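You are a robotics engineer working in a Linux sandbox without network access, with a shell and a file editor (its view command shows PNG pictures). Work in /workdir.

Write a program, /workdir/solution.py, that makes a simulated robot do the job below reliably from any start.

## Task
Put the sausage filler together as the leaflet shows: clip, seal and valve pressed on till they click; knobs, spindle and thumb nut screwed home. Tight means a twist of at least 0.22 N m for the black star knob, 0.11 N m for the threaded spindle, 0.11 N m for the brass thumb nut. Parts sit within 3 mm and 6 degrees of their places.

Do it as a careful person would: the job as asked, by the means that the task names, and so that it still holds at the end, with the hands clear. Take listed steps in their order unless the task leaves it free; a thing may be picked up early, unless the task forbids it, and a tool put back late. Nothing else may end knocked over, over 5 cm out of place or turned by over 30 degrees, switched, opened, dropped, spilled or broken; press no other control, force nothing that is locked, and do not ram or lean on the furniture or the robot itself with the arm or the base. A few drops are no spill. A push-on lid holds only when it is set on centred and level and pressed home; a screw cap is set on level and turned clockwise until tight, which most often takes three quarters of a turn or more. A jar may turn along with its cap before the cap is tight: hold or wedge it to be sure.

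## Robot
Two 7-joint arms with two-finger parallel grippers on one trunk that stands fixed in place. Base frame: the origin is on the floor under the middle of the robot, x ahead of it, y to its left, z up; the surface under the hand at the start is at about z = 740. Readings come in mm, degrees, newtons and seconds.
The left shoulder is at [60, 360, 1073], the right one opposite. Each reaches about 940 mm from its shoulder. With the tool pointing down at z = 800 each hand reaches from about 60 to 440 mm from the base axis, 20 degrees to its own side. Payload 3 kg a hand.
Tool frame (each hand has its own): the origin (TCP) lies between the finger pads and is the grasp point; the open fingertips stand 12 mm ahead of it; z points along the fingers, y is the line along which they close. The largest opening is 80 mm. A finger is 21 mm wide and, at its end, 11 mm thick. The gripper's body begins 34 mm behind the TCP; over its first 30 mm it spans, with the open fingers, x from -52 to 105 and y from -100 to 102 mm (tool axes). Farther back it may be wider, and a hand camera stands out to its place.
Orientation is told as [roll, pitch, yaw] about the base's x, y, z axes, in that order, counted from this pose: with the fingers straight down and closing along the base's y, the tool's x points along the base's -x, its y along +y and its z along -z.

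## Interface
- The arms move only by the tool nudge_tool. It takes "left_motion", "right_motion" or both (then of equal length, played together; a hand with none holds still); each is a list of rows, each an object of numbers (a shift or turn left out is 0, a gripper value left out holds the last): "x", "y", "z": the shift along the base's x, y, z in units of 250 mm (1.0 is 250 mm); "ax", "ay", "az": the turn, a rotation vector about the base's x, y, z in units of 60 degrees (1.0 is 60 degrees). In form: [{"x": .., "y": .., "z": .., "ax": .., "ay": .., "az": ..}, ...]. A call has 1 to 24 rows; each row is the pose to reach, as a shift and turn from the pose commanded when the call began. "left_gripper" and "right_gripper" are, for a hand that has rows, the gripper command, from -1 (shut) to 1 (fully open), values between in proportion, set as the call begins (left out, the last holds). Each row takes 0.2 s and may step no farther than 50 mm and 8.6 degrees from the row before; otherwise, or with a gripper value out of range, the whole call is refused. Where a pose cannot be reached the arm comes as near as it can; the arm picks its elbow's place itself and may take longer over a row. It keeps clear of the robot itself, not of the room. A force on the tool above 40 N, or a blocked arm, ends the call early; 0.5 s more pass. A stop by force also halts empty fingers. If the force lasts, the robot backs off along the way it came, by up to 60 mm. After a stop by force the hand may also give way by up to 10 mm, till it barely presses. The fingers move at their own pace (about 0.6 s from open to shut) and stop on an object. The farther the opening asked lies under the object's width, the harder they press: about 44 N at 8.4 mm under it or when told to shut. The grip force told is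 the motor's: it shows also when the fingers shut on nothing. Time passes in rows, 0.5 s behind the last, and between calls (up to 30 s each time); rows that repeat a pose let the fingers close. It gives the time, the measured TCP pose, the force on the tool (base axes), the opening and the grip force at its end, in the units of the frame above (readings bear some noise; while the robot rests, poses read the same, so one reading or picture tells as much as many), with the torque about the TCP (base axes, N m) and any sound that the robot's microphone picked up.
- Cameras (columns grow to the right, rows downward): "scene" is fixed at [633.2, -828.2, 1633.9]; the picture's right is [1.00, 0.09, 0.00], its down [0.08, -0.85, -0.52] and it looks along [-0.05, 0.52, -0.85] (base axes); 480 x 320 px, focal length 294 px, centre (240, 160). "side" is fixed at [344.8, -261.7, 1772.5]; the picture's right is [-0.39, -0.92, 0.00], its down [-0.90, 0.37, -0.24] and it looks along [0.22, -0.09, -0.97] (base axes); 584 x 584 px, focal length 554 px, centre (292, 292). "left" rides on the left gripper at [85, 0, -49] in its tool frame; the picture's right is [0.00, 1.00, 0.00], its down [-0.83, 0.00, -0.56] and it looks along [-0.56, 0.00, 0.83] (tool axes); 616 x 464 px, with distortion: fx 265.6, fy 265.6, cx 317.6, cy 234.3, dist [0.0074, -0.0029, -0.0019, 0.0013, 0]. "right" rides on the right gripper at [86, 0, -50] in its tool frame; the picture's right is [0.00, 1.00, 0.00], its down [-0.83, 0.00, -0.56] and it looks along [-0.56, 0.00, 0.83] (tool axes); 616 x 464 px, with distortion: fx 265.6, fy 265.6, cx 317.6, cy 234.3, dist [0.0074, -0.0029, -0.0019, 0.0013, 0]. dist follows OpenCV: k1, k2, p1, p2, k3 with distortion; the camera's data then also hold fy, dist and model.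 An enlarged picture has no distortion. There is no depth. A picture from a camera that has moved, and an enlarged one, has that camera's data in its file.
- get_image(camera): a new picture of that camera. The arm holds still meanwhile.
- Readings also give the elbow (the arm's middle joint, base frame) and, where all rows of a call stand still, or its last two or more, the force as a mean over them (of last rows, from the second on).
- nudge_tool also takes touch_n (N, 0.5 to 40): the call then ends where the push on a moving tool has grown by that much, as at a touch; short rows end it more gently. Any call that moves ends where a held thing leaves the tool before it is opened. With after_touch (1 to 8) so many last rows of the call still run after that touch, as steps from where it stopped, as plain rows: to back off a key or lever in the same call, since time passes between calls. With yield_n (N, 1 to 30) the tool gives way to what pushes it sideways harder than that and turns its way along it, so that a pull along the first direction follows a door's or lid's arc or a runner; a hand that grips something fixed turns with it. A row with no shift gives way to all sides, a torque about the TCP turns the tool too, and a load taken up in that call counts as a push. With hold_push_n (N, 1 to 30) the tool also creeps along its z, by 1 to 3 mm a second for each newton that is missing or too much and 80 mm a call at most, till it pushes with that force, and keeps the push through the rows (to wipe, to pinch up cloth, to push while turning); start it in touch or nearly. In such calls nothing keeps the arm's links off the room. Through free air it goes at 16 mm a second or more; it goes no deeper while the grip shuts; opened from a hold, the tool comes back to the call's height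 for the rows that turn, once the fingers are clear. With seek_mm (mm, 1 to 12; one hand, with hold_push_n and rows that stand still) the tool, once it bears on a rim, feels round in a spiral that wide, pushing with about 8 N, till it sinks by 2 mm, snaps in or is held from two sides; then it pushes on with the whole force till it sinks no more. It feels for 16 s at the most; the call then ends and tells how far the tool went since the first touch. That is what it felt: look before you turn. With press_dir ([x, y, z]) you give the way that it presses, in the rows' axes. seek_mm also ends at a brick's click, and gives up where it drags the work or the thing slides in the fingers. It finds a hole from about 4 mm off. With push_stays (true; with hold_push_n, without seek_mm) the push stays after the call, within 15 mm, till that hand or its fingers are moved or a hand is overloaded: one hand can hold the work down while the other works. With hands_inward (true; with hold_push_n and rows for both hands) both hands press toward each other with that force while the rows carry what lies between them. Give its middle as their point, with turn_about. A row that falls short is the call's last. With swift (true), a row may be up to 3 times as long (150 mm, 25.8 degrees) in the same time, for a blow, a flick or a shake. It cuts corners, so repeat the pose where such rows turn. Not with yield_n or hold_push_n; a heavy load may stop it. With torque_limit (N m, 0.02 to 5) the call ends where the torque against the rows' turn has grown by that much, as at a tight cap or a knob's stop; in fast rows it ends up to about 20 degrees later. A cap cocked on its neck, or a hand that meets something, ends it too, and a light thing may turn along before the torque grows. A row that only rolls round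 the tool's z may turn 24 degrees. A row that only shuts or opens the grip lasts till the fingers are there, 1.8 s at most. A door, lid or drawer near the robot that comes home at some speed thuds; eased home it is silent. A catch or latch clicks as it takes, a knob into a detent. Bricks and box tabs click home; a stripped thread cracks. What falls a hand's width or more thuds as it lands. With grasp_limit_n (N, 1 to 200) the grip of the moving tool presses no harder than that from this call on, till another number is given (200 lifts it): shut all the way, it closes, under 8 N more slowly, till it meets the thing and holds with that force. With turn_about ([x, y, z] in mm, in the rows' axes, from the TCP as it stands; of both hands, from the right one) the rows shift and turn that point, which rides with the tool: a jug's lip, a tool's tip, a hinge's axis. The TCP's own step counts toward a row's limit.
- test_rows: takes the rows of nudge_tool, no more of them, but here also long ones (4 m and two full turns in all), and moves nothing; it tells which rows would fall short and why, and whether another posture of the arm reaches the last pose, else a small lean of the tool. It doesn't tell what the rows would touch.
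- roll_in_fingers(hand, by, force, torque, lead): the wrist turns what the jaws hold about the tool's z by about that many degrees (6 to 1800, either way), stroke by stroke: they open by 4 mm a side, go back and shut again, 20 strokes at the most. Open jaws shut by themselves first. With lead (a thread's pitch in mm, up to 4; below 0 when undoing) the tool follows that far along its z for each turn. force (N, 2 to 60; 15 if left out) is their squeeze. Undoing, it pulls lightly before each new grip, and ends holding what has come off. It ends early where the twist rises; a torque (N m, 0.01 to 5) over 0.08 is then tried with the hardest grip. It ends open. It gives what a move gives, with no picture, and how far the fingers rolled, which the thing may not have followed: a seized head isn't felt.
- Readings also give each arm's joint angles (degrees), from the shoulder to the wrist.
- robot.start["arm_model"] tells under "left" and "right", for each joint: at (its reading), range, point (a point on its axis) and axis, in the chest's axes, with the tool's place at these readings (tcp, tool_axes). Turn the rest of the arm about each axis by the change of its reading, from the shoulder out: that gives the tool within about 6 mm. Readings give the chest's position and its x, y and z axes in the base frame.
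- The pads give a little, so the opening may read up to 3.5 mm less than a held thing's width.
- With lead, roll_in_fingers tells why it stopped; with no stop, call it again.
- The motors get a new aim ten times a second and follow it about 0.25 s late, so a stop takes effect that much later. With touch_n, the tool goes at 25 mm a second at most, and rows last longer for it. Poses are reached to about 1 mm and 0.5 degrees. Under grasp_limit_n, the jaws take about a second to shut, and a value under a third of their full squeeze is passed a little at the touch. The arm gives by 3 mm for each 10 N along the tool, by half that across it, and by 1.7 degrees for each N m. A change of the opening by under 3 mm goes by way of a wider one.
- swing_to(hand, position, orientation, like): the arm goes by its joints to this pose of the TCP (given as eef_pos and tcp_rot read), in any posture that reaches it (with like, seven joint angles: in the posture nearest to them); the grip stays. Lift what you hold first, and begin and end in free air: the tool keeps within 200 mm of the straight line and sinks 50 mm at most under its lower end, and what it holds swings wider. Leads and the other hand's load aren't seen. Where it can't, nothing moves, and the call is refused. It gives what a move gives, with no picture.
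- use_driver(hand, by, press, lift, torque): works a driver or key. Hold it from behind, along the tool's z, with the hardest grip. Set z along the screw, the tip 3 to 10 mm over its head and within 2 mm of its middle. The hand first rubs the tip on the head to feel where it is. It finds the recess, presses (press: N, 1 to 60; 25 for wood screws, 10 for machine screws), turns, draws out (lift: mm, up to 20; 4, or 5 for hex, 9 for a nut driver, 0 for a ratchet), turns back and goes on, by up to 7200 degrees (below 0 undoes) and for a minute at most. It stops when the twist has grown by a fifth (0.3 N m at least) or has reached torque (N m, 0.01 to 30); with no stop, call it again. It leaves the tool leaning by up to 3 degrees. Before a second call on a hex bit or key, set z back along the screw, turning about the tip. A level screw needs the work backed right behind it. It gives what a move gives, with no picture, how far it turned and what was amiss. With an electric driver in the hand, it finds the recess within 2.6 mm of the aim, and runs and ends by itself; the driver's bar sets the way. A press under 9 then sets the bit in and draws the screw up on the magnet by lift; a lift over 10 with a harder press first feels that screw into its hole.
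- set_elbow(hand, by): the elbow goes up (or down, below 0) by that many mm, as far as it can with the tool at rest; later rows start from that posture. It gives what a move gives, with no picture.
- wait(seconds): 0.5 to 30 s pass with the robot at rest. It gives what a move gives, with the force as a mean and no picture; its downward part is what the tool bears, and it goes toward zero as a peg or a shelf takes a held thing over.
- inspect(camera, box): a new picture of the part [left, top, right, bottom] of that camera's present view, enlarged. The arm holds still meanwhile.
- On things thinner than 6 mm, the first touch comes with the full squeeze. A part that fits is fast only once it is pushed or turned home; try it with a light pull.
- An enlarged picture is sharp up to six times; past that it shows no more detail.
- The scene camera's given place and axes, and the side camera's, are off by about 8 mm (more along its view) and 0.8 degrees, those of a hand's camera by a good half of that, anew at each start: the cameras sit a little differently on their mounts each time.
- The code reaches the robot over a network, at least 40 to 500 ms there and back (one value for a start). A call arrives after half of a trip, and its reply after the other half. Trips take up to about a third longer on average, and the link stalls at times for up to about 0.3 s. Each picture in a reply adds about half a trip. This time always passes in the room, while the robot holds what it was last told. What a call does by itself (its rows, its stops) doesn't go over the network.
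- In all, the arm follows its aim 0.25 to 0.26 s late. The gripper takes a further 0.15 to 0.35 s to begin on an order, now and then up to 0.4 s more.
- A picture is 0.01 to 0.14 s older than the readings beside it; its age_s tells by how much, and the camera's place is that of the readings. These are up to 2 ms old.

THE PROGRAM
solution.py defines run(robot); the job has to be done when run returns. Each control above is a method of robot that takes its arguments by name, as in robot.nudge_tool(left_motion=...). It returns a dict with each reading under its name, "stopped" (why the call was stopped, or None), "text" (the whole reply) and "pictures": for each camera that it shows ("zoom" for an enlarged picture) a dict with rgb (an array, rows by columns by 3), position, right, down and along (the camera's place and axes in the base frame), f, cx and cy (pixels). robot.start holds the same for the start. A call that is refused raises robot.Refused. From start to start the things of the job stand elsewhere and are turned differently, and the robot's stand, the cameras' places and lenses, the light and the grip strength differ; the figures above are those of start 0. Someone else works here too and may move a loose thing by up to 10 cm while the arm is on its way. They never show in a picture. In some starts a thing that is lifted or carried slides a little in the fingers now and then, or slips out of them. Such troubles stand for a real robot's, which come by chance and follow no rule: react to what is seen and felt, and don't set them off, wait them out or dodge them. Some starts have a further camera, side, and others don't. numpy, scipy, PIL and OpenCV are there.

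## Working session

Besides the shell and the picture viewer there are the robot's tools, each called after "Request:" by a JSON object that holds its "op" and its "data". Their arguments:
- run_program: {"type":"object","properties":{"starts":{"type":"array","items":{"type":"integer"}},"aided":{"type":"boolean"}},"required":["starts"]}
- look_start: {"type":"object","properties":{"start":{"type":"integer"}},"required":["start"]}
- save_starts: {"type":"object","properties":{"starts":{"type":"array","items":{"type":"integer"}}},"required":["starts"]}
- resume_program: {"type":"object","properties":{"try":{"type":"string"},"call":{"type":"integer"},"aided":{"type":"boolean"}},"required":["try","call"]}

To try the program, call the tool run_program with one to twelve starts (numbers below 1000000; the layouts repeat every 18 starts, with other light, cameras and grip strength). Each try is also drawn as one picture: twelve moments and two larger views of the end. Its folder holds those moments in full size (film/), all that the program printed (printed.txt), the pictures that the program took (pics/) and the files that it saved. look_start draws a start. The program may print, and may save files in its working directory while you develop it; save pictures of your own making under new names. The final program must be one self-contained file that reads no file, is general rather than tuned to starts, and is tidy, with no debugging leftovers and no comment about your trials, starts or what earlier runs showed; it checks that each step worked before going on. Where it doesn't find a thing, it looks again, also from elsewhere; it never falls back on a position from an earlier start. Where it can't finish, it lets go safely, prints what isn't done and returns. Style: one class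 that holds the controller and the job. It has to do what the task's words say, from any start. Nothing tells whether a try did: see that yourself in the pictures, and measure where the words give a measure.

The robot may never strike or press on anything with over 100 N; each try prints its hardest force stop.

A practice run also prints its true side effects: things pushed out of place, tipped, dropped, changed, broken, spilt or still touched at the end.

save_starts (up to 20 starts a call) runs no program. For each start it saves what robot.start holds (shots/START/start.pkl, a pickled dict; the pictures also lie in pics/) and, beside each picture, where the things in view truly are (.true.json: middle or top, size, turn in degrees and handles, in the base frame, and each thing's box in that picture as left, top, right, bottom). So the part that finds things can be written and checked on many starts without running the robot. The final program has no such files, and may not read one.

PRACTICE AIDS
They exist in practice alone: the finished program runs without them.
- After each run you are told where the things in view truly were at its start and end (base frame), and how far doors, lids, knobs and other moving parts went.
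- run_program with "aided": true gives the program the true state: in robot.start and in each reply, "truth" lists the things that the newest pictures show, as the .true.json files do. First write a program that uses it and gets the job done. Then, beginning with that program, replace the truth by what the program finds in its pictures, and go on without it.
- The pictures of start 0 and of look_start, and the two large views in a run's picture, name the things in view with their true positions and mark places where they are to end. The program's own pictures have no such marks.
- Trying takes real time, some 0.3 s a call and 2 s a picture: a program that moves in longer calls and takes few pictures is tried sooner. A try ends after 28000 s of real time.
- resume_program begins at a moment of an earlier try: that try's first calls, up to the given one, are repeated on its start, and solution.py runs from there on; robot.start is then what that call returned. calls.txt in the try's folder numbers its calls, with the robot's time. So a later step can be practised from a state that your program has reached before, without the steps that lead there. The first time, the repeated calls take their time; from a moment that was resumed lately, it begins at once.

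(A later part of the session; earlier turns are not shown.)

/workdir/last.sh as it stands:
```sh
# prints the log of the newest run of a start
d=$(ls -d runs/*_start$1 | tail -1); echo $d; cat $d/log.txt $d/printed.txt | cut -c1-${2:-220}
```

```bash
cd /workdir && cat src/d_vision.py src/e_finding.py
```

```text
# --------------------------------------------------------------------------------------------- vision
# A body is a pair of a shape and its pose.  A view is a picture with its camera and the gripper's bodies.

def camera_pose(picture):
    T = shift(*picture["position"])
    T[:3, :3] = Rotation.from_matrix(np.c_[picture["right"], picture["down"], picture["along"]]).as_matrix()
    return T


def make_view(picture, tool, width, correction):
    rgb = np.asarray(picture["rgb"], np.uint8)
    gripper = [(FINGER, tool @ spin(a) @ shift(y=width / 2)) for a in (0, 180)] + [(PALM, tool)]
    return Record(rgb=rgb, f=picture["f"], centre=np.array([picture["cx"], picture["cy"]], float),
                  size=np.array(rgb.shape[1::-1]), pose=camera_pose(picture) @ correction, gripper=gripper,
                  gain=115 / max(40, float(np.percentile(rgb[::4, ::4], 60))), cache={})


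def to_pixels(view, seen):
    return seen[..., :2] / seen[..., 2:].clip(1e-3) * view.f + view.centre


def project(view, points):
    return to_pixels(view, apply(inv(view.pose), points))


def pixels_per_mm(view, point):
    return view.f / max(apply(inv(view.pose), point)[2], 20)


def smoothed(view, blur):
    if blur not in view.cache:
        view.cache[blur] = cv2.GaussianBlur(view.rgb.astype(np.float32) * view.gain, (0, 0), blur)
    return view.cache[blur]


def sample(image, pixels, border=cv2.BORDER_REPLICATE):
    pixels = (pixels - 0.5).astype(np.float32)
    return cv2.remap(image, pixels[..., 0], pixels[..., 1], cv2.INTER_LINEAR, borderMode=border)


def front_faces(view, shape, T):
    """A body's vertices as the camera sees them, and which of its faces look toward it."""
    M = inv(view.pose) @ T
    return apply(M, shape.vertices), shape.normals @ (-M[:3, 3] @ M[:3, :3]) > shape.levels


def silhouette(view, bodies, grow=0):
    mask = np.zeros(view.rgb.shape[:2], np.uint8)
    for shape, T in bodies:
        seen, front = front_faces(view, shape, T)
        faces = shape.faces[front & (seen[shape.faces, 2].min(1) > 2)]
        for corners in (to_pixels(view, seen[faces]).clip(-9000, 9000) - 0.5).round().astype(np.int32):
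            cv2.fillConvexPoly(mask, corners, 1)
    return cv2.dilate(mask, disc(grow)) > 0


def disc(radius):
    return cv2.getStructuringElement(cv2.MORPH_ELLIPSE, (2 * int(radius) + 1,) * 2)


def hidden(view, points, bodies):
    """Which points, given in the camera's frame, lie behind one of the bodies."""
    pixels, covered = to_pixels(view, points), np.zeros(len(points), bool)
    if not len(points):
        return covered
    for shape, T in bodies:
        seen, front = front_faces(view, shape, T)
        faces = shape.faces[front & (seen[shape.faces, 2].min(1) > 2)]
        corners = to_pixels(view, seen)[faces]
        low, high = corners.min(1), corners.max(1)
        near = (high > pixels.min(0)).all(1) & (low < pixels.max(0)).all(1)
        faces, corners, low, high = faces[near], corners[near], low[near], high[near]
        u, v = pixels[:, :1], pixels[:, 1:]
        i, k = np.nonzero((u > low[:, 0]) & (u < high[:, 0]) & (v > low[:, 1]) & (v < high[:, 1]))
        spokes = corners[k] - pixels[i, None]
        a, b = spokes[:, [1, 2, 0]], spokes[:, [2, 0, 1]]
        shares = a[..., 0] * b[..., 1] - a[..., 1] * b[..., 0]
        shares /= shares.sum(1, keepdims=True) + 1e-9
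        nearer = (shares / seen[faces[k], 2]).sum(1) * (points[i, 2] - 0.5) > 1
        covered[i[(shares.min(1) > 0) & nearer]] = True
    return covered


def outline(view, bodies, others=(), step=5.0):
    """Points on the bodies' visible edges, their normals in the picture, and which are on a contour."""
    ends, contours = [], []
    for shape, T in bodies:
        seen, front = front_faces(view, shape, T)
        left, right = front[shape.sides].T
        drawn = ((left != right) | (shape.sharp & left)) & (seen[shape.edges, 2].min(1) > 10)
        ends.append(seen[shape.edges[drawn]])
        contours.append((left != right)[drawn])
    ends, contours = np.concatenate(ends), np.concatenate(contours)
    along = np.diff(to_pixels(view, ends), axis=1)[:, 0]
    lengths = norm(along, axis=1).clip(1e-6)
    run = np.cumsum(lengths.clip(max=1500))
    marks = np.arange(step / 2, run[-1] if len(run) else 0, step)
    k = np.searchsorted(run, marks)
    share = ((run[k] - marks) / lengths[k].clip(max=1500))[:, None]
    points = ends[k, 0] * share + ends[k, 1] * (1 - share)
    pixels = to_pixels(view, points)
    shown = (pixels > 4).all(1) & (pixels < view.size - 4).all(1)
    shown[shown] = ~hidden(view, points[shown], [*bodies, *others, *view.gripper])
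    k = k[shown]
    return apply(view.pose, points[shown]), along[k, ::-1] * (1, -1) / lengths[k, None], contours[k]


def nearest_edges(view, pixels, normals, reach):
    """How far along each normal the likeliest edge of the picture lies, and how strong it is."""
    steps = np.arange(-reach - 2, reach + 2.1)
    image = smoothed(view, 1.5 if reach > 8 else 1.0 if view.f > 400 else 0.6)
    profile = sample(image, pixels[:, None] + normals[:, None] * steps[:, None])
    slope = norm(profile[:, 2:] - profile[:, :-2], axis=2) / 2
    before, here, after = slope[:, :-2], slope[:, 1:-1], slope[:, 2:]
    peak = (here >= before) & (here > after)
    at = np.arange(len(pixels)), (np.sqrt(here) * peak * np.exp(-0.7 * (steps[2:-2] / reach) ** 2)).argmax(1)
    fine = 0.5 * (before[at] - after[at]) / np.minimum(before[at] - 2 * here[at] + after[at], -1e-6)
    return steps[2:-2][at[1]] + fine * peak[at], here[at] * peak[at]


def fit(views, bodies, frame, slack, reaches, others=(), camera_slack=(1e-4,) * 6):
    """Moves the bodies as one until their edges lie on those of the pictures.

    slack tells how far they are likely to be off, along and about the axes of frame.  Each of the reaches
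    is one round that looks for edges within that many mm.  Gives the motion, the camera's correction, the
    share of the contour that was found and how many of its points were in sight.
    """
    stiffness = 1 / np.r_[np.maximum(slack, 1e-4), camera_slack, [0.35] * 3 * len(views)] ** 2
    x = np.zeros(len(stiffness))
    for reach in reaches:
        motion = frame @ pose(x[:3], x[3:6]) @ inv(frame)
        moved = [(shape, motion @ T) for shape, T in bodies]
        pivot = (motion @ frame)[:3, 3]
        system, pull, found = np.diag(stiffness), -stiffness * x, []
        for i, given in enumerate(views):
            own = np.arange(12 + 3 * i, 15 + 3 * i)
            view = Record(**{**vars(given), "pose": given.pose @ pose(x[6:9] + x[own], x[9:12])})
            points, normals, contour = outline(view, moved, others, 5.0 if view.f > 400 else 3.0)
            if len(points) < 5:
                continue
            seen = apply(inv(view.pose), points)
            scale = view.f / np.median(seen[:, 2])
            window = int(np.clip(reach * scale, 2, 40))
            offsets, strength = nearest_edges(view, to_pixels(view, seen), normals, window)
            a = np.c_[normals, -(normals * seen[:, :2]).sum(1) / seen[:, 2]] * view.f / seen[:, 2:]
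            b = a @ view.pose[:3, :3].T
            rates = np.c_[b @ frame[:3, :3], np.radians(np.cross(points - pivot, b)) @ frame[:3, :3],
                          -a, -np.radians(np.cross(seen, a)), -a]
            weights = np.minimum(strength / 8, 1) ** 2 / (1 + (offsets / max(window / 3, 0.8)) ** 2) ** 2
            weights *= np.where(contour, 1, 0.4) / max(1.5, 0.6 * scale) ** 2
            used = np.r_[:12, own]
            system[np.ix_(used, used)] += rates.T @ (rates * weights[:, None])
            pull[used] += rates.T @ (weights * offsets)
            found += list(((abs(offsets) < max(1.2, 0.7 * scale)) & (strength > 2.5))[contour])
        x += np.linalg.solve(system, pull)
    return Record(motion=frame @ pose(x[:3], x[3:6]) @ inv(frame), camera=pose(x[6:9], x[9:12]),
                  quality=np.sum(found) / max(len(found), 12), count=len(found))


def edge_maps(view, tolerance):
    """For eight directions, how clearly the picture has an edge across it within tolerance pixels."""
    key = "edges", tolerance
    if key not in view.cache:
        image = smoothed(view, 1.2 if view.f > 400 else 0.7)
        across, down = (cv2.Sobel(image, cv2.CV_32F, *order, scale=1 / 8) for order in ((1, 0), (0, 1)))
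        xx, xy, yy = ((p * q).sum(2) for p, q in ((across, across), (across, down), (down, down)))
        slopes = [np.sqrt(abs(xx * c * c + 2 * xy * c * s + yy * s * s))
                  for c, s in zip(np.cos(np.arange(8) * np.pi / 8), np.sin(np.arange(8) * np.pi / 8))]
        clear = [(slopes[k] - 1.5 * slopes[k - 4]).clip(0) for k in range(8)]
        view.cache[key] = np.stack([cv2.dilate((255 * c / (c + 6)).astype(np.uint8), disc(tolerance)) for c in clear])
    return view.cache[key]


def search(views, shape, poses, shifts, tolerance, others=()):
    """The pose, out of all poses with all shifts, whose edges the pictures bear out best, and its score."""
    best, best_score = poses[0], -np.inf
    for T in poses:
        scores = np.zeros(len(shifts))
        middle = apply(T, shape.cloud.mean(0))
        for view in views:
            scale = pixels_per_mm(view, middle)
            step = max(2.5, 3 * scale)
            points, normals, contour = outline(view, [(shape, T)], others, step)
            way = np.round(np.arctan2(normals[:, 1], normals[:, 0]) * 8 / np.pi).astype(int) % 8
            pixels = project(view, points) + (project(view, middle + shifts) - project(view, middle))[:, None]
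            u, v = np.moveaxis(pixels.clip(0, view.size - 1).astype(int), -1, 0)
            clear = edge_maps(view, int(np.clip(round(tolerance * scale), 1, 9)))[way, v, u]
            scores += (clear / 255 - 0.33) @ np.where(contour, 1, 0.5) * step / scale
        if scores.max() > best_score:
            best, best_score = shift(*shifts[scores.argmax()]) @ T, scores.max()
    return best, best_score


# ------------------------------------------------------------------------------- finding on the table
# A colour is a range of log(red / green), log(blue / green) and log(brightness), each less the table's.

COLOURS = dict(table=((-0.06, -0.06, -0.2), (0.06, 0.06, 0.2)), grey=((-0.07, -0.07, -0.5), (0.07, 0.07, 0.2)),
               white=((-0.1, -0.12, 0.2), (0.12, 0.1, 9)), black=((-0.1, -0.1, -9), (0.12, 0.12, -0.2)),
               green=((-2, -0.4, -9), (-0.15, 0.05, 9)), red=((0.55, -0.28, -9), (3, 0.2, 9)),
               orange=((0.26, -1, -9), (1.2, -0.17, 9)), brass=((-0.05, -3, -9), (0.42, -0.5, 9)),
               wood=((0.1, -0.46, -9), (0.32, -0.17, 9)), meat=((0.16, -0.16, -9), (0.55, 0.1, 9)),
               blue=((-2, 0.25, -9), (0, 3, 9)))
CELL = 2.5
XS, YS = np.arange(150, 1150, CELL), np.arange(-1000, 520, CELL)


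def table_tones(view):
    """The picture in the terms of COLOURS; the table is what has the commonest hue."""
    if "tones" not in view.cache:
        r, g, b = cv2.split(np.log(cv2.GaussianBlur(view.rgb.astype(np.float32), (0, 0), 0.7) + 8))
        tones = np.dstack([r - g, b - g, (r + g + b) / 3])
        view.cache["clear"] = ~silhouette(view, view.gripper, 4)
        small, clear = tones[2::4, 2::4], view.cache["clear"][2::4, 2::4]
        counts, reds, blues = np.histogram2d(*small[clear][:, :2].T, bins=np.arange(-0.3, 0.3, 0.01))
        i, j = np.unravel_index(cv2.GaussianBlur(counts, (0, 0), 1.5).argmax(), counts.shape)
        plain = clear & (norm(small[..., :2] - (reds[i] + 0.005, blues[j] + 0.005), axis=2) < 0.045)
        level = np.ones_like(small) * np.median(small[plain], axis=0)
        for band in (0.25, 0.2, 0.15, 0.15):
            weight = (clear & (abs(small - level) < (0.04, 0.04, band)).all(2))[..., None].astype(np.float32)
            sums = cv2.GaussianBlur(np.dstack([small * weight, weight]), (0, 0), 7)
            level = (sums[..., :3] + 0.02 * level) / (sums[..., 3:] + 0.02)
        view.cache["tones"] = tones - cv2.resize(level, tuple(view.size))
    return view.cache["tones"]


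def colour_map(views, colour, height):
    """For each cell of a level plane, the share of the views that see this colour there, and their number."""
    hits, seen = np.zeros((2, len(XS), len(YS)), np.float32)
    for view in views:
        shown = cv2.inRange(table_tones(view), *COLOURS[colour]) > 0
        layers = np.dstack([shown & view.cache["clear"], view.cache["clear"]]).astype(np.float32)
        M = inv(view.pose) @ shift(XS[0], YS[0], height)
        lens = np.c_[np.eye(3)[:, :2] * view.f, [*(view.centre - 0.5), 1]]
        flat = cv2.warpPerspective(layers, lens @ (M[:3, [1, 0, 3]] * (CELL, CELL, 1)), (len(YS), len(XS)),
                                   flags=cv2.INTER_LINEAR | cv2.WARP_INVERSE_MAP)
        hits += flat[..., 0]
        seen += flat[..., 1]
    return hits / seen.clip(1), seen


def footprint(shape, T, size, origin):
    """The cells that a body covers, on a grid of that size whose first cell lies at origin."""
    mask = np.zeros(size, np.uint8)
    cells = (apply(T, shape.vertices)[:, :2] - origin) / CELL
    for corners in cells[shape.faces][..., ::-1].round().astype(np.int32):
        cv2.fillConvexPoly(mask, corners, 1)
    return mask


def ground_of(bodies):
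    """The map's cells that the bodies cover."""
    size = len(XS), len(YS)
    return np.max([np.zeros(size, np.uint8)] + [footprint(*body, size, (XS[0], YS[0])) for body in bodies], axis=0)


def sightings(views, patches, table, allowed, count):
    """The likeliest placings of coloured bodies on the table, as seen from above, with their scores."""
    clouds = [apply(T, shape.cloud) for _, shape, T in patches]
    maps = [colour_map(views, colour, table + min(0.85 * z.max(), np.percentile(z, 30) + 25))[0]
            for (colour, _, _), z in zip(patches, (cloud[:, 2] for cloud in clouds))]
    around = 0.5 * colour_map(views, "grey", table)[0] - 0.7 * maps[0]
    half = int(norm(np.vstack(clouds)[:, :2], axis=1).max() / CELL) + 8
    best, yaws = np.full(around.shape, -9, np.float32), np.zeros(around.shape)
    for yaw in range(0, 360, 10) if np.ptp(np.ptp(clouds[0][:, :2], axis=0)) > 5 else [0]:
        masks = [footprint(shape, spin(yaw) @ T, (2 * half + 1,) * 2, -half * CELL) for _, shape, T in patches]
        ring = cv2.dilate(np.max(masks, 0), disc(6)) - cv2.dilate(np.max(masks, 0), disc(1))
        score = np.mean([cv2.filter2D(own, -1, mask / mask.sum()) for own, mask in zip(maps, masks)], 0)
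        score += cv2.filter2D(around, -1, ring / ring.sum())
        yaws[score > best] = yaw
        best = np.maximum(best, score)
    best[~allowed] = -9
    found = []
    for _ in range(count):
        i, j = np.unravel_index(best.argmax(), best.shape)
        found.append((float(best[i, j]), shift(XS[i], YS[j], table) @ spin(yaws[i, j])))
        cv2.circle(best, (int(j), int(i)), max(12, half - 8), -9, -1)
    return found


def table_top(views, table):
    """The cells of the table's top, whose front edge is straight."""
    share, _ = colour_map(views, "table", table)
    sure = cv2.morphologyEx((share > 0.7).astype(np.uint8), cv2.MORPH_OPEN, disc(3))
    _, labels, stats, _ = cv2.connectedComponentsWithStats(sure)
    largest = (labels == 1 + stats[1:, cv2.CC_STAT_AREA].argmax()).astype(np.uint8)
    columns = np.nonzero(largest.any(0))[0]
    front = largest.argmax(0)[columns]
    slope = np.median((front[80:] - front[:-80]) / (columns[80:] - columns[:-80]))
    largest[np.arange(len(XS))[:, None] < slope * np.arange(len(YS)) + np.median(front - slope * columns)] = 0
    return cv2.fillConvexPoly(np.zeros_like(sure), cv2.convexHull(cv2.findNonZero(largest)), 1) > 0


def strangers(views, bodies, table, top):
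    """Points on top of whatever else is on the table.  Wide things are taken to rise like the leaflet."""
    for view in views:
        table_tones(view)
    masked = [Record(**{**vars(view), "cache": {"tones": view.cache["tones"],
                                                "clear": view.cache["clear"] & ~silhouette(view, bodies, 8)}})
              for view in views]
    share, seen = colour_map(masked, "table", table)
    taken = cv2.morphologyEx((top & (seen > 0.9) & (share < 0.4)).astype(np.uint8), cv2.MORPH_OPEN, disc(1))
    wide = cv2.morphologyEx(cv2.morphologyEx(taken, cv2.MORPH_CLOSE, disc(4)), cv2.MORPH_OPEN, disc(8))
    taken[cv2.dilate(ground_of(bodies), disc(14)) > 0] = 0
    depth = np.cumsum(wide, axis=0, dtype=int)
    depth -= np.maximum.accumulate(depth * (wide == 0), axis=0)
    i, j = np.nonzero((taken | wide)[::3, ::3])
    return np.c_[XS[3 * i], YS[3 * j], table + np.minimum(30 + 1.4 * CELL * depth[3 * i, 3 * j], 280)]


def cells_of(points):
    """The map's cells under the points, ready to index it."""
    cells = ((np.asarray(points)[..., :2] - (XS[0], YS[0])) / CELL).round().astype(int)
    return tuple(np.moveaxis(cells.clip(0, (len(XS) - 1, len(YS) - 1)), -1, 0))


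def about(point, angle):
    """The turn about the upright through a point."""
    return shift(*point) @ spin(angle) @ shift(*-np.asarray(point))


def in_sight(views, point):
    """The views that show a point, nearest first."""
    def shows(view):
        seen = apply(inv(view.pose), [point])
        return (abs(to_pixels(view, seen) - view.size / 2) < view.size / 2 - 8).all() and seen[0, 2] > 20 \
            and not hidden(view, seen, view.gripper)[0]
    return sorted(filter(shows, views), key=lambda view: norm(view.pose[:3, 3] - point))


def locate(views, shape, guess, reach, swing, others=()):
    """Fits a shape that rests on something level, within reach mm and swing degrees of the guess."""
    points = apply(guess, shape.cloud)
    views = in_sight(views, points.mean(0))[:4]
    if not views:
        return Record(pose=guess, quality=0.0)
    step = max(1.0, reach / 8)
    angles = span(-swing, swing, np.degrees(5 * max(step, 1.5) / np.ptp(points[:, :2], axis=0).max()))
    shifts = lattice(span(-reach, reach, step), span(-reach, reach, step), [0])
    T, _ = search(views, shape, [about(points.mean(0), a) @ guess for a in angles], shifts, step, others)
    found = fit(views, [(shape, T)], shift(*T[:3, 3]), (4, 4, 0, 0, 0, min(swing, 8)),
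                (3 * step, 2 * step, 2, 1.5, 1, 1), others)
    return Record(pose=found.motion @ T, quality=found.quality)


def align_camera(views, shape, guess):
    """The camera's correction and the pose of a thing that stands on the table, from views all round it."""
    middle, rates, shifts, yaws = apply(guess, (0, 0, 20)), [np.eye(5) / 15], [np.zeros(5)], []
    for view in views:
        seen = locate([view], shape, guess, 30, 5).pose
        ray = middle - view.pose[:3, 3]
        rates.append(np.c_[np.eye(2), np.c_[-np.eye(2), ray[:2] / ray[2]] @ view.pose[:3, :3]] / 2)
        shifts.append((seen - guess)[:2, 3] / 2)
        yaws.append(yaw_of(seen @ inv(guess)))
    rates, shifts, weights = np.vstack(rates), np.concatenate(shifts), 1
    for _ in range(6):
        x = np.linalg.lstsq((rates.T * weights).T, shifts * weights, rcond=None)[0]
        weights = 1 / np.sqrt(1 + (rates @ x - shifts) ** 2)
    T, camera = shift(*x[:2]) @ guess @ spin(np.median(yaws)), shift(*x[2:])
    for reaches in ((10, 8, 6, 5, 4), (4, 3, 2, 1.5, 1.5)):
        moved = [Record(**{**vars(view), "pose": view.pose @ camera}) for view in views]
        found = fit(moved, [(shape, T)], T, (8, 8, 0.3, 0, 0, 3), reaches, (), (4, 4, 8, 0.5, 0.5, 0.5))
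        T, camera = found.motion @ T, camera @ found.camera
    return Record(pose=T, camera=camera, quality=found.quality)
```

```bash
cd /workdir && cat src/f_planning.py src/h_plans.py; cat dev.py
```

```text
# ------------------------------------------------------------------------------------ reach and room
# The hand is a set of rounded boxes in the tool's frame, mirrored in y and endless toward the wrist.
# Each is given as: x from, x to, y from, y to, z of its front, rounding.

HAND = np.array([(-32, 32, -102, 102, -33, 0), (0, 0, 52, 52, -80, 57), (-53, 0, -17, 17, -44, 0),
                 (72, 108, -17, 17, -48, 0), (25, 75, -17, 17, -67, 0)], float)
FINGERS = np.array([(-10.5, 10.5, 0, 12, 12, 0), (-11, 11, 0, 17, -5, 0), (-12, 12, 0, 29, -17, 0)], float)


def tool_pose(place, yaw, lean=0):
    return shift(*place) @ spin(yaw) @ pitch(lean) @ DOWN


def raised(T, height):
    return shift(z=height) @ T


def lean_of(tool):
    return tilt_of(tool @ DOWN)


def wrist_of(arm, tool):
    """Where the tool's axis meets the arm, and where the forearm begins."""
    axis = tool[:3, 2]
    flange = tool[:3, 3] - 207 * axis
    out = flange - arm.shoulder
    out -= axis * (out @ axis)
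    return flange, flange - 88 * out / norm(out)


def azimuth(arm, tool):
    return bearing(wrist_of(arm, tool)[0] - arm.shoulder)


def twist(arm, tool):
    """How far the last joint is wound from the middle of its range."""
    return wrap(yaw_of(tool @ DOWN) - azimuth(arm, tool) - 45 * arm.side)


def strain(arm, tool):
    """Nothing for a pose that the arm takes with ease, and infinite for one beyond it."""
    stretch = norm(wrist_of(arm, tool)[1] - arm.shoulder)
    spare = min((714 - stretch) / 25, (stretch - 205) / 40, (154 - abs(twist(arm, tool))) / 30)
    return np.inf if spare < 0 else 4 * max(0, 1 - spare)


def within_reach(arm, tool):
    """The pose, drawn toward the shoulder or pushed from it as far as the arm needs."""
    for _ in range(3):
        out = wrist_of(arm, tool)[1] - arm.shoulder
        tool = shift(*out[:2] / norm(out[:2]) * (np.clip(norm(out), 235, 708) - norm(out))) @ tool
    return tool


def route(start, end, step, turn=None):
    """Poses along a straight line; turn is the change of heading, by default the shorter way round."""
    headings = [yaw_of(T @ DOWN) for T in (start, end)]
    leans = [turn_of(spin(-heading) @ T @ DOWN) for heading, T in zip(headings, (start, end))]
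    turn = wrap(headings[1] - headings[0]) if turn is None else turn
    count = int(max(gap(start, end) / step, (abs(turn) + norm(leans[1] - leans[0])) / 8)) + 1
    return [shift(*start[:3, 3] + share * (end - start)[:3, 3]) @ spin(headings[0] + share * turn)
            @ pose(turn=leans[0] + share * (leans[1] - leans[0])) @ DOWN for share in np.arange(1, count + 1) / count]


def crossing(arm, start, end, step):
    """A route that keeps within reach and does not wind the last joint past its ends."""
    turn = twist(arm, end) - twist(arm, start) + wrap(azimuth(arm, end) - azimuth(arm, start))
    return [within_reach(arm, T) for T in route(start, end, step, turn)]


def hand_boxes(opening, load=None):
    """The boxes of the fingers, of a load given by its points in the tool's frame, and of the body."""
    boxes = [FINGERS + np.array([0, 0, 1, 1, 0, 0]) * opening / 2]
    if load is not None:
        side = abs(load[:, 1]).max()
        boxes.append([(load[:, 0].min(), load[:, 0].max(), -side, side, load[:, 2].max(), 0)])
    return np.vstack([*boxes, HAND])


def distances(tool, boxes, points):
    """From each point to each box; below zero inside."""
    x, y, z = apply(inv(tool), points).T[..., None]
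    x0, x1, y0, y1, front, rounding = boxes.T
    excess = np.array([np.maximum(x0 - x, x - x1), np.maximum(y0 - abs(y), abs(y) - y1), z - front])
    return np.sqrt((excess.clip(0) ** 2).sum(0)) + excess.max(0).clip(max=0) - rounding


def clearance(arm, tool, boxes, points):
    """The least distances of the points from the fingers or their load, and from the rest of the arm."""
    flange, wrist = wrist_of(arm, tool)
    forearm = (arm.shoulder - wrist) / norm(arm.shoulder - wrist) + 0.45 * UP
    links = np.array([flange + 40 * tool[:3, 2], wrist, wrist + 80 * forearm, wrist + 160 * forearm])
    high = points[points[:, 2] > links[:, 2].min() - 130]
    near = points[(abs(points - tool[:3, 3] + 40 * tool[:3, 2]) < (190, 190, 230)).all(1)]
    least = distances(tool, boxes, near).min(0, initial=60)
    body = min(least[-len(HAND):].min(), norm(high[:, None] - links, axis=2).min(initial=130) - 70)
    return least[:-len(HAND)].min(), body


def headroom(tool, table):
    """How far the fingertips and the hand's body stay above the table."""
    x0, x1, _, y1, front, rounding = hand_boxes(40).T
    up = tool[2, :3]
    lowest = tool[2, 3] + np.minimum(x0 * up[0], x1 * up[0]) - y1 * abs(up[1]) + front * up[2] - rounding - table
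    return lowest[0], lowest[-len(HAND):].min()


def burden(arm, tools, boxes, points, table, margins):
    """How awkward it is to take each of the poses in turn; infinite if the margins can't be kept."""
    cost = max(strain(arm, tool) for tool in tools)
    if np.isinf(cost) or (np.array(headroom(tools[0], table)) < (0.3, 8)).any():
        return np.inf
    spare = np.min([clearance(arm, tool, boxes, points) for tool in tools], axis=0) - margins
    return cost + (np.array([12, 24]) / (spare + 3)).sum() if spare.min() >= 0 else np.inf


def plate_distance(base, points):
    """How far the points are from the base's plate, seen from above."""
    flat = apply(inv(base), points)[:, :2]
    return norm((abs(flat - (0, 5.5)) - (100, 56.5)).clip(0), axis=1)


def pivoting(base, side, angle, step):
    """The base's poses as the post on that side swings round the feet of the other end."""
    feet = base @ shift(-85 * side, 5.5)
    return [feet @ spin(a) @ inv(feet) @ base for a in np.sign(angle) * span(0, abs(angle), step)]


def in_sweep(path, points):
    """Whether the base's plate comes too close to the points as it goes along the path."""
    near = points[norm(points[:, :2] - path[0][:2, 3], axis=1) < 300]
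    if not len(near):
        return False
    least = [plate_distance(base, near).min() for base in path]
    return min(least[1:]) < min(14, least[0] - 2)

    # ---------------------------------------------------------------------------------------- planning

    def pick_cost(self, name, T, grip, points):
        """How awkward it is to take a part that lies at T by this grip, or to leave it there."""
        tool = T @ grip.pose
        cost = burden(self.arm, (tool, raised(tool, 45)), hand_boxes(grip.opening), points, self.table, (3, 4))
        if np.isinf(cost) or distances(grip.pose, HAND, PARTS[name].shape.cloud).min() < 3:
            return np.inf
        return cost + lean_of(tool) / 12 + grip.handicap

    def picks(self, name, points):
        """The grips by which a part can be taken where it lies, with their costs, the best first."""
        costs = [(self.pick_cost(name, self.at[name], grip, points), grip) for grip in PARTS[name].grips]
        return sorted((pair for pair in costs if np.isfinite(pair[0])), key=lambda pair: pair[0])

    def best_turn(self, name, grip, release, points, known):
        """The turn at which a part is best seated with the tool at that pose on it, and how awkward that is."""
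        spec, costs = PARTS[name], {}
        seat = self.at[spec.parent] @ spec.seat
        turns = range(0, 360, 90 if name == "crank" else spec.repeat or 15)
        if name == "nozzle":
            turns = [bearing(inv(seat)[:3, :3] @ UP) - bearing(-grip[:3, 2])]
        for turn in turns:
            tools = [seat @ spin(turn) @ shift(z=depth) @ grip for depth in (spec.stop, spec.entry + 6)]
            key = np.round(tools[0], 1).tobytes()
            if key not in known:
                known[key] = burden(self.arm, tools, hand_boxes(release), points, self.table, (-1, 3))
                known[key] += lean_of(tools[0]) / 6 - twist(self.arm, tools[0]) / 150 if spec.thread else 0
            costs[turn] = known[key]
            if name == "crank":
                costs[turn] += abs(wrap(yaw_of(inv(self.at["base"]) @ seat) + turn)) // 45 * 6
            if name == "barrel":
                costs[turn] += grip[1, 3] / 20
        return min(costs.items(), key=lambda pair: pair[1])

    def seatings(self, name):
        """The grips by which a part can be seated, each with its cost and the part's best turn."""
        points, known, found = self.points([name]), {}, []
        for grip in PARTS[name].grips:
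            if grip.seats and not (PARTS[name].upright and lean_of(grip.pose) > 4):
                turn, cost = self.best_turn(name, grip.pose, grip.release, points, known)
                found += [(cost, grip, turn)] * int(np.isfinite(cost))
        return found

    def free_spots(self, radius, near, skip=()):
        """Places on the table with room for a thing of that radius, handiest first."""
        free = self.top.astype(np.uint8)
        free[cells_of(np.vstack([self.points(skip), self.reserved]))] = 0
        room = cv2.distanceTransform(cv2.morphologyEx(free, cv2.MORPH_OPEN, disc(8)), cv2.DIST_L2, 5) * CELL
        spots = lattice(XS[::10], YS[::10], [self.table])
        spare = room[cells_of(spots)] - radius
        away = np.array([norm((spots - arm.shoulder)[:, :2], axis=1) for arm in (self.arm, self.arms["right"])])
        costs = 70 / spare.clip(1) + norm(spots - near, axis=1) / 200 + ((abs(away - 540) / 200) ** 4).mean(0)
        usable = (spare > 18) & (away > 330).all(0) & (away < 770).all(0)
        return [spots[k] for k in np.argsort(costs) if usable[k]]

    def plan_aside(self, name, wanted):
        """A grip and a free place for a loose part, where the right hand can take it by one of the wanted grips."""
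        start, points, arm = self.at[name], self.points([name]), self.arm
        later = np.vstack([points, self.reserved])
        picks = self.picks(name, points)[:8]
        middle = (self.cloud(name).min(0) + self.cloud(name).max(0)) * (0.5, 0.5, 0) + self.table * UP
        radius = norm((self.cloud(name) - middle)[:, :2], axis=1).max()
        options = []
        for rank, spot in enumerate(self.free_spots(radius, middle, [name])[:90:3] if picks else []):
            for angle in range(-180, 180, 30):
                T = shift(*spot - middle) @ about(middle, angle) @ start
                self.arm = self.arms["right"]
                again = min(self.pick_cost(name, T, grip, later) for grip in wanted[:12])
                self.arm = arm
                again += rank / 4 + abs(angle) / 180
                options += [(cost + again + self.pick_cost(name, T, grip, points), grip, T)
                            for cost, grip in picks if np.isfinite(again)]
            if rank >= 2 and any(np.isfinite(cost) for cost, _, _ in options):
                break
        for cost, grip, T in sorted(options, key=lambda entry: entry[0])[:8]:
            if np.isfinite(cost) and self.reaches([start @ grip.pose, raised(start @ grip.pose, 60), T @ grip.pose]):
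                return grip, T
        return None

    def filler_cloud(self, base, before=None):
        """Points of the filler with its base at that pose, as it is going to be before that step."""
        at = {"base": base}
        for name in STEPS[:STEPS.index(before) if before else None]:
            at[name] = at[PARTS[name].parent] @ PARTS[name].seat
        return np.vstack([apply(T, PARTS[name].shape.cloud) for name, T in at.items()])

    def hemmed_in(self, base):
        """The parts that could not be taken when their turn comes, with the filler built at that pose."""
        block = [self.cloud(name) for name in self.family("block")]
        fixed = np.vstack([self.strangers, block[0]])
        found = set()
        for name in self.loose() + self.family("block")[1:]:
            if gap(self.at[name], base) < 260:
                others = block[1:] if name not in self.holder else []
                points = np.vstack([fixed, self.filler_cloud(base, name), *others])
                if not any(np.isfinite(self.pick_cost(name, self.at[name], grip, points))
                           for grip in PARTS[name].grips) and self.picks(name, fixed):
                    found.add(name)
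        return found

    def nozzle_room(self, base):
        """What is in the way of the nozzle and the clip with the base at that pose."""
        nozzle = base @ PARTS["barrel"].seat @ PARTS["nozzle"].seat
        tools = [base @ tool_pose((0, -FLANGE - reach, 45), 90) for reach in (35, 66)]
        tools.append(base @ tool_pose((0, -FLANGE, 70), 90, -25))
        if np.isinf(max(strain(self.arm, tool) for tool in tools)):
            return {"out of reach"}
        tube = apply(nozzle, lattice([0], [0], span(0, 115, 10)))
        clouds = {name: self.cloud(name) for name in self.at if name not in self.family("base") + ["barrel", "nozzle"]}
        return {name for name, points in {**clouds, "strangers": self.strangers}.items() if len(points) and (
            min(min(clearance(self.arm, tool, hand_boxes(40), points)) for tool in tools) < 10
            or norm((points[:, None] - tube) * (1, 1, 0.8), axis=2).min() < 27)}

    def post_grip(self, path, side, points):
        """A grip on a post that can be kept while the base goes along the path."""
        options = []
        for grip in PARTS["base"].grips:
            tools = [B @ shift(side * POST) @ grip.pose for B in (path[0], path[len(path) // 2], path[-1])]
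            if abs(twist(self.arm, tools[2]) - twist(self.arm, tools[0])) < 170:
                cost = sum(burden(self.arm, [T], hand_boxes(grip.opening), points, self.table, (4, 6)) for T in tools)
                options.append((cost + lean_of(grip.pose) / 3, grip))
        cost, grip = min(options, key=lambda pair: pair[0])
        return Record(**{**vars(grip), "pose": shift(side * POST) @ grip.pose}) if np.isfinite(cost) else None

    def plan_base(self):
        """The cheapest way to walk the base to where the filler can be built.

        Gives the pivots, the parts that are in the way, and the points of the room that must stay free.
        """
        loose, filler = set(self.loose()), self.family("base")
        clouds = {name: self.cloud(name) for name in self.at if name not in filler}
        clouds["strangers"] = self.strangers
        fixed = self.points([*loose, *filler])
        plate = lattice(span(-110, 110, 20), span(-60, 72, 20), [0])
        ahead = lattice(span(-45, 45, 15), span(-195, -60, 15), [0])
        queue, visited, order = [(0, 0, "reached", self.at["base"], [], set())], set(), itertools.count(1)
        while queue and next(order) < 100000:
            cost, _, stage, base, pivots, blockers = heapq.heappop(queue)
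            if stage == "checked":
                swept = [apply(B, plate) for _, path in pivots for B in path]
                return pivots, blockers, np.vstack([self.filler_cloud(base), apply(base, ahead), *swept])
            if stage == "roomy":
                if all(self.post_grip(path, side, fixed) is not None for side, path in pivots):
                    more = self.hemmed_in(base) - blockers
                    if more <= loose:
                        heapq.heappush(queue, (cost + len(more), next(order), "checked", base, pivots, blockers | more))
                continue
            heading = bearing(base[:3, 3] - self.arm.shoulder) - yaw_of(base)
            work = max(strain(self.arm, base @ tool_pose(point, heading))
                       for point in ((POST, 0, 225), (-POST, 0, 225), (0, 0, 310)))
            if np.isfinite(work) and (more := self.nozzle_room(base) - blockers) <= loose:
                heapq.heappush(queue, (cost + len(more) + work / 3, next(order), "roomy", base, pivots, blockers | more))
            for side, angle in lattice(SIDES, (-90, -70, -50, -32, -16, 16, 32, 50, 70, 90)):
                path = pivoting(base, side, angle, 10)
                key = tuple(np.round([*path[-1][:2, 3] / 14, yaw_of(path[-1]) / 9]))
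                posts = [apply(B, (side * POST, 0, 0)) for B in (path[0], path[-1])]
                if key in visited or len(pivots) > 4 or norm((posts - self.arm.shoulder)[:, :2], axis=1).max() > 860:
                    continue
                hit = {name for name, points in clouds.items() if in_sweep(path, points)}
                if hit <= loose and self.top[cells_of(apply(path[-1], plate * 1.15))].all():
                    visited.add(key)
                    heapq.heappush(queue, (cost + 1 + abs(angle) / 250 + len(hit - blockers), next(order), "reached",
                                           path[-1], pivots + [(side, path)], blockers | hit))
        raise RuntimeError("there is no place to build the filler")
import pickle,time,os,re,traceback
import job
from job import *
from data import KEY,OFF,draw
np.set_printoptions(precision=1,suppress=True,linewidth=200)
STD=('time','left_','right_','chest','left joints','right joints')
def short(t):
    t=' | '.join(l for l in t.split('\n') if not l.startswith(STD))
    t=re.sub(r'\(\w+ hand\): the force on the tool changed by as much as was asked[^|]*','TOUCH',t)
    return re.sub(r'; the commanded pose[^|]*','',t)
class Dev(FillerJob):
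    def __init__(s,robot,state=None):
        s.n=0; s.k=0; s.truth=[]; s.t0=time.time()
        if state:
            s.lost=set(); s.__dict__.update(pickle.load(open(state,'rb'))); s.robot=robot
            if isinstance(s.reserved,list): s.reserved=np.zeros((0,3))
            for a in s.arms.values(): a.calibrated=getattr(a,'calibrated',a.hand=='right')
        else: FillerJob.__init__(s,robot)
    def say(s,*a): print(f'[{s.n} {s.now["time"]:.0f}s]',*a,flush=True,file=open('log.txt','a'))
    def dump(s,tag):
        d={k:v for k,v in s.__dict__.items() if k!='robot'}; d['now']={k:v for k,v in s.now.items() if k!='pictures'}
        pickle.dump(d,open(f'state_{s.n}_{tag.replace(" ","")}.pkl','wb'))
    def call(s,control,**a):
        s.n+=1
        r=FillerJob.call(s,control,**a)
        if control=='inspect':
            s.truth=r.get('truth') or []
            s.__dict__.setdefault('alltruth',{}).update({(t['name'],round(t['centre'][1]/40) if 'star' in t['name'] else 0):t for t in s.truth})
        elif short(r['text']) and not (control=='test_rows' and 'fall short' not in r['text']):
            s.say('   ',control,s.tool[:3,3],'w',s.width,{k:v for k,v in a.items() if 'motion' not in k and k!='press_dir'},short(r['text'])[:230])
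        return r
    def look(s,*a):
        s.view=FillerJob.look(s,*a); s.recent=(getattr(s,'recent',[])+[s.view])[-2:]; return s.view
    def dump_clean(s,tag):
        v,r=s.__dict__.pop('view',0),s.__dict__.pop('recent',0); s.dump(tag)
    def error(s,name,T,truth=None):
        k=name.split()[0]; c=apply(T,-np.array(OFF[k]))
        ts=[t for t in (s.truth if truth is None else truth) if KEY.get(t['name'])==k]
        if not ts: return ''
        t=min(ts,key=lambda t:norm(c-t['centre'])); rep=PARTS[name].repeat
        yaw=bearing(-T[:3,2]) if k=='nozzle' else yaw_of(T)
        rep=360 if k=='nozzle' else rep
        return f"err {c-t['centre']} yaw {(yaw-t['yaw']+rep/2)%rep-rep/2 if rep else 0:.1f} tilt {tilt_of(T):.1f}/{t['tilt']}"
    def note(s,tag,name,T,view=None,bodies=None):
        s.k+=1; s.say(f'  #{s.k}',tag,name,T[:3,3],f'q{LAST[0]:.2f}',s.error(name,T))
        im=draw(view or s.view,bodies or [(PARTS[name].shape,T)],s.occluders([name] if bodies is None else s.family('base')) if not(s.held and s.held.name==name) else s.bodies(s.at))
        cv2.imwrite(f'o{s.k:03d}_{tag}_{name.replace(" ","")}.jpg',im[...,::-1])
    def measure(s,name):
        try: FillerJob.measure(s,name)
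        finally: s.note('measure',name,s.at[name])
    def check_load(s,view,*a):
        g=s.held.grip; r=FillerJob.check_load(s,view,*a); d=g@inv(s.held.grip)
        s.note('load',s.held.name,s.load,view); s.say('      grip change',d[:3,3],turn_of(d)); return r
    def check_filler(s,views,*a):
        m=np.eye(4)
        try: m=FillerJob.check_filler(s,views,*a)
        finally: s.note('filler','base',m@s.at['base'],views[-1],[(a,m@b) for a,b in s.bodies(s.family('base'))])
        return m
    def inspect_seat(s,name):
        try: r=FillerJob.inspect_seat(s,name); s.say('      off home %.1f'%r); return r
        finally: s.note('review',name,s.at[name],s.recent[0])
    def true_knob(s,g):
        r=FillerJob.true_knob(s,g); s.say('knob?',g[:2,3],r is not None,LAST[:2]); return r
    def calibrate(s,name):
        FillerJob.calibrate(s,name); s.say('calibrated',s.arm.correction[:3,3],turn_of(s.arm.correction),'table',round(s.table,1),LAST[0],s.error(name,s.at[name]))
    def survey(s):
        FillerJob.survey(s)
        for n in s.at: s.say('   ',n,s.at[n][:3,3],s.error(n,s.at[n],list(s.alltruth.values())))
        s.dump_clean('survey')
    def mount(s,name,*a):
        s.dump_clean(name); s.say('=====',name,f'real {time.time()-s.t0:.0f}s'); return FillerJob.mount(s,name,*a)
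    def pick(s,name,grip):
        T=s.at[name]@grip.pose; s.say('pick',name,s.arm.hand,f'w{grip.width} twist {twist(s.arm,T):.0f} lean {lean_of(T):.0f}'); return FillerJob.pick(s,name,grip)
    def set_down(s,T): s.say('set down',T[:3,3]); return FillerJob.set_down(s,T)
    def pivot_base(s,side,path): s.say('pivot',side,path[-1][:2,3],round(yaw_of(path[-1]))); return FillerJob.pivot_base(s,side,path)
    def search_table(s,name,*a): s.say('SEARCH',name); return FillerJob.search_table(s,name,*a)
    def attempt(s,step,*a):
        def logged(*a):
            try: return step(*a)
            except RuntimeError as e:
                s.say('!!!!! TROUBLE',e); s.dump_clean('trouble'); raise
        return FillerJob.attempt(s,logged,*a)
    def recover(s):
        try: FillerJob.recover(s)
        except RuntimeError as e: s.say('!!!!! IN RECOVERY',e); raise
LAST=[0,0]
_fit=job.fit
def fit(*a,**k):
    r=_fit(*a,**k); LAST[:]=[round(float(r.quality),2),LAST[0]]; return r
job.fit=fit
```

```bash
cd /workdir && sh last.sh 5 200 | sed -n 1,200p | awk '/===== piston/{p=1} p' | head -90
```

```text
[189 283s] ===== piston real 363s
[193 291s]   #27 measure piston [580.3 130.9 739. ] q0.84 err [ 0.3 -1.1 -1. ] yaw 1.7 tilt 0.0/0
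[194 291s] pick piston right w20.6 twist -83 lean 0
[199 298s]   #28 measure piston [581.1 131.7 739. ] q0.84 err [ 1.1 -0.3 -1. ] yaw -1.4 tilt 0.0/0
[213 312s]   #29 load piston [580.4 130.8 771. ] q0.97 err [ 2.  0. -1.] yaw -1.3 tilt 4.7/0
[213 312s]       grip change [ 0.6 -1.1 -0.5] [-4.7 -0.3  0.1]
[214 315s]     nudge_tool [581.2 130.4 953.6] w 0.0 {} heard: thud
[214 315s] !!!!! TROUBLE the piston slipped out of the fingers
[215 316s]     nudge_tool [581.1 130.4 953.7] w 0.0 {'touch_n': 15} stopped in row 1 (right hand): the held thing left the tool
[215 316s] SEARCH piston
[227 326s] ===== piston real 388s
[230 334s]   #30 measure piston [578.7 132.  739. ] q0.79 err [ 0.7  2.  -1. ] yaw 1.5 tilt 0.0/0
[231 334s] pick piston right w20.6 twist -85 lean 0
[236 341s]   #31 measure piston [578.3 128.8 739. ] q0.92 err [ 0.3 -1.2 -1. ] yaw -1.4 tilt 0.0/0
[247 352s]   #32 load piston [576.8 130.2 772.3] q0.96 err [-0.2  0.   0.3] yaw -1.2 tilt 3.1/0
[247 352s]       grip change [-0.6 -1.8  0. ] [-2.9  0.2 -0.1]
[255 361s]   #33 filler base [ 682.4 -116.9  737.5] q0.49 err [ 0.   0.5 -2.5] yaw 0.5 tilt 0.0/0
[255 361s]   #34 load piston [ 685.7 -118.3  864.8] q0.94 err [ 0.6 -0.1 -1.2] yaw -1.2 tilt 0.9/3
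[255 361s]       grip change [ 0.8 -0.3  0.2] [-1.  -0.5  0.2]
[262 372s]     nudge_tool [ 684.3 -118.7  864.9] w 20.9 {'touch_n': 5} stopped in row 21 TOUCH
[266 375s]   #35 filler base [ 682.2 -116.6  737.5] q0.62 err [-0.1  0.8 -2.5] yaw 0.4 tilt 0.0/0
[266 375s]       off home 1.2
[266 375s]   #36 review piston [ 684.1 -118.6  827.5] q0.94 err [ 0.1  0.4 -2.5] yaw -0.8 tilt 0.0/0
[269 380s]   #37 measure piston [ 684.2 -118.6  827.5] q0.89 err [ 0.2  0.4 -2.5] yaw 0.1 tilt 0.0/0
[269 380s] ===== seal real 423s
[270 380s] pick seal right w72.6 twist -110 lean 0
[275 390s]   #38 measure seal [557.8 -15.3 739. ] q0.89 err [-0.2 -0.3 -0.5] yaw 0.0 tilt 0.0/0
[287 402s]   #39 load seal [556.2 -14.6 772. ] q0.92 err [-0.8  0.5 -0.5] yaw 0.0 tilt 1.1/0
[287 402s]       grip change [-1.3  0.6  0.1] [-0.9 -0.9  0. ]
[298 415s]   #40 filler base [ 682.6 -117.   737.5] q0.62 err [ 0.2  0.4 -2.5] yaw 0.7 tilt 0.0/0
[298 415s]   #41 load seal [ 684.3 -119.3  864.5] q0.92 err [ 0.2 -1.2 -1. ] yaw 0.0 tilt 0.3/1
[298 415s]       grip change [ 0.5 -0.2  0.1] [0.1 0.2 0. ]
[299 417s]     nudge_tool [ 683.4 -115.6  871.3] w 72.2 {'touch_n': 5} stopped in row 7 TOUCH
[309 430s]     nudge_tool [ 684.2 -119.8  856.7] w 43.4 {'touch_n': 6} heard: snap | stopped in row 16 TOUCH
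[312 432s]   #42 filler base [ 682.6 -116.3  737.5] q0.60 err [ 0.2  1.  -2.5] yaw 1.1 tilt 0.0/0
[312 432s]       off home 21.7
[312 432s]   #43 review seal [ 684.2 -118.3  855.1] q0.60 err [ 1.2 -0.3 18.6] yaw 0.0 tilt 0.0/0
[312 432s] !!!!! TROUBLE the seal does not sit in its place
[313 435s] ===== seal real 456s
[324 446s]   #44 filler base [ 682.3 -116.5  737.5] q0.61 err [-0.   0.9 -2.5] yaw 0.6 tilt 0.0/0
[324 446s]       off home 20.9
[324 446s]   #45 review seal [ 684.3 -118.2  854.4] q0.62 err [ 1.3 -0.2 17.9] yaw 0.0 tilt 0.0/0
[324 446s] !!!!! TROUBLE the seal does not sit in its place
[325 449s] ===== seal real 463s
[338 461s]   #46 filler base [ 682.1 -116.5  737.5] q0.58 err [-0.2  0.8 -2.5] yaw 0.6 tilt 0.0/0
[338 461s]       off home 20.2
[338 461s]   #47 review seal [ 684.2 -117.7  853.6] q0.64 err [ 1.2  0.3 17.1] yaw 0.0 tilt 0.0/0
[338 461s] !!!!! TROUBLE the seal does not sit in its place
[339 464s] ===== seal real 471s
[348 473s]   #48 filler base [ 682.7 -116.7  737.5] q0.59 err [ 0.4  0.6 -2.5] yaw 0.7 tilt 0.0/0
[348 473s]       off home 7.8
[348 473s]   #49 review seal [ 684.2 -117.9  841.2] q0.66 err [1.2 0.1 4.7] yaw 0.0 tilt 0.0/0
[348 473s] !!!!! TROUBLE the seal does not sit in its place
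[349 476s] ===== seal real 478s
[361 487s]   #50 filler base [ 682.6 -116.8  737.5] q0.65 err [ 0.3  0.6 -2.5] yaw 0.4 tilt 0.0/0
[361 487s]       off home 21.0
[361 487s]   #51 review seal [ 684.2 -118.4  854.4] q0.66 err [ 1.2 -0.4 17.9] yaw 0.0 tilt 0.0/0
[361 487s] !!!!! TROUBLE the seal does not sit in its place
[362 490s] ===== seal real 486s
[375 502s]   #52 filler base [ 682.8 -116.4  737.5] q0.65 err [ 0.4  0.9 -2.5] yaw 0.8 tilt 0.0/0
[375 502s]       off home 21.0
[375 502s]   #53 review seal [ 684.3 -118.2  854.5] q0.67 err [ 1.3 -0.2 18. ] yaw 0.0 tilt 0.0/0
[375 502s] !!!!! TROUBLE the seal does not sit in its place
[376 505s] ===== seal real 494s
[389 517s]   #54 filler base [ 682.5 -116.9  737.5] q0.65 err [ 0.2  0.5 -2.5] yaw 0.3 tilt 0.0/0
[389 517s]       off home 20.8
[389 517s]   #55 review seal [ 684.2 -118.6  854.3] q0.60 err [ 1.2 -0.6 17.8] yaw 0.0 tilt 0.0/0
[389 517s] !!!!! TROUBLE the seal does not sit in its place
[390 520s] ===== seal real 502s
[403 532s]   #56 filler base [ 683.2 -117.   737.5] q0.62 err [ 0.8  0.3 -2.5] yaw 0.9 tilt 0.0/0
[403 532s]       off home 22.3
[403 532s]   #57 review seal [ 684.1 -119.   855.8] q0.59 err [ 1.1 -1.  19.3] yaw 0.0 tilt 0.0/0
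[403 532s] !!!!! TROUBLE the seal does not sit in its place
[405 541s] real 511.58420753479004 cpu 42.067376749
Trying again, since the piston slipped out of the fingers.
Trying again, since the seal does not sit in its place.
Trying again, since the seal does not sit in its place.
Trying again, since the seal does not sit in its place.
Trying again, since the seal does not sit in its place.
Trying again, since the seal does not sit in its place.
Trying again, since the seal does not sit in its place.
Trying again, since the seal does not sit in its place.
Giving up, since the seal does not sit in its place. Not done: seal, valve, bridge, knob 1, knob 2, spindle, crank, nut
```

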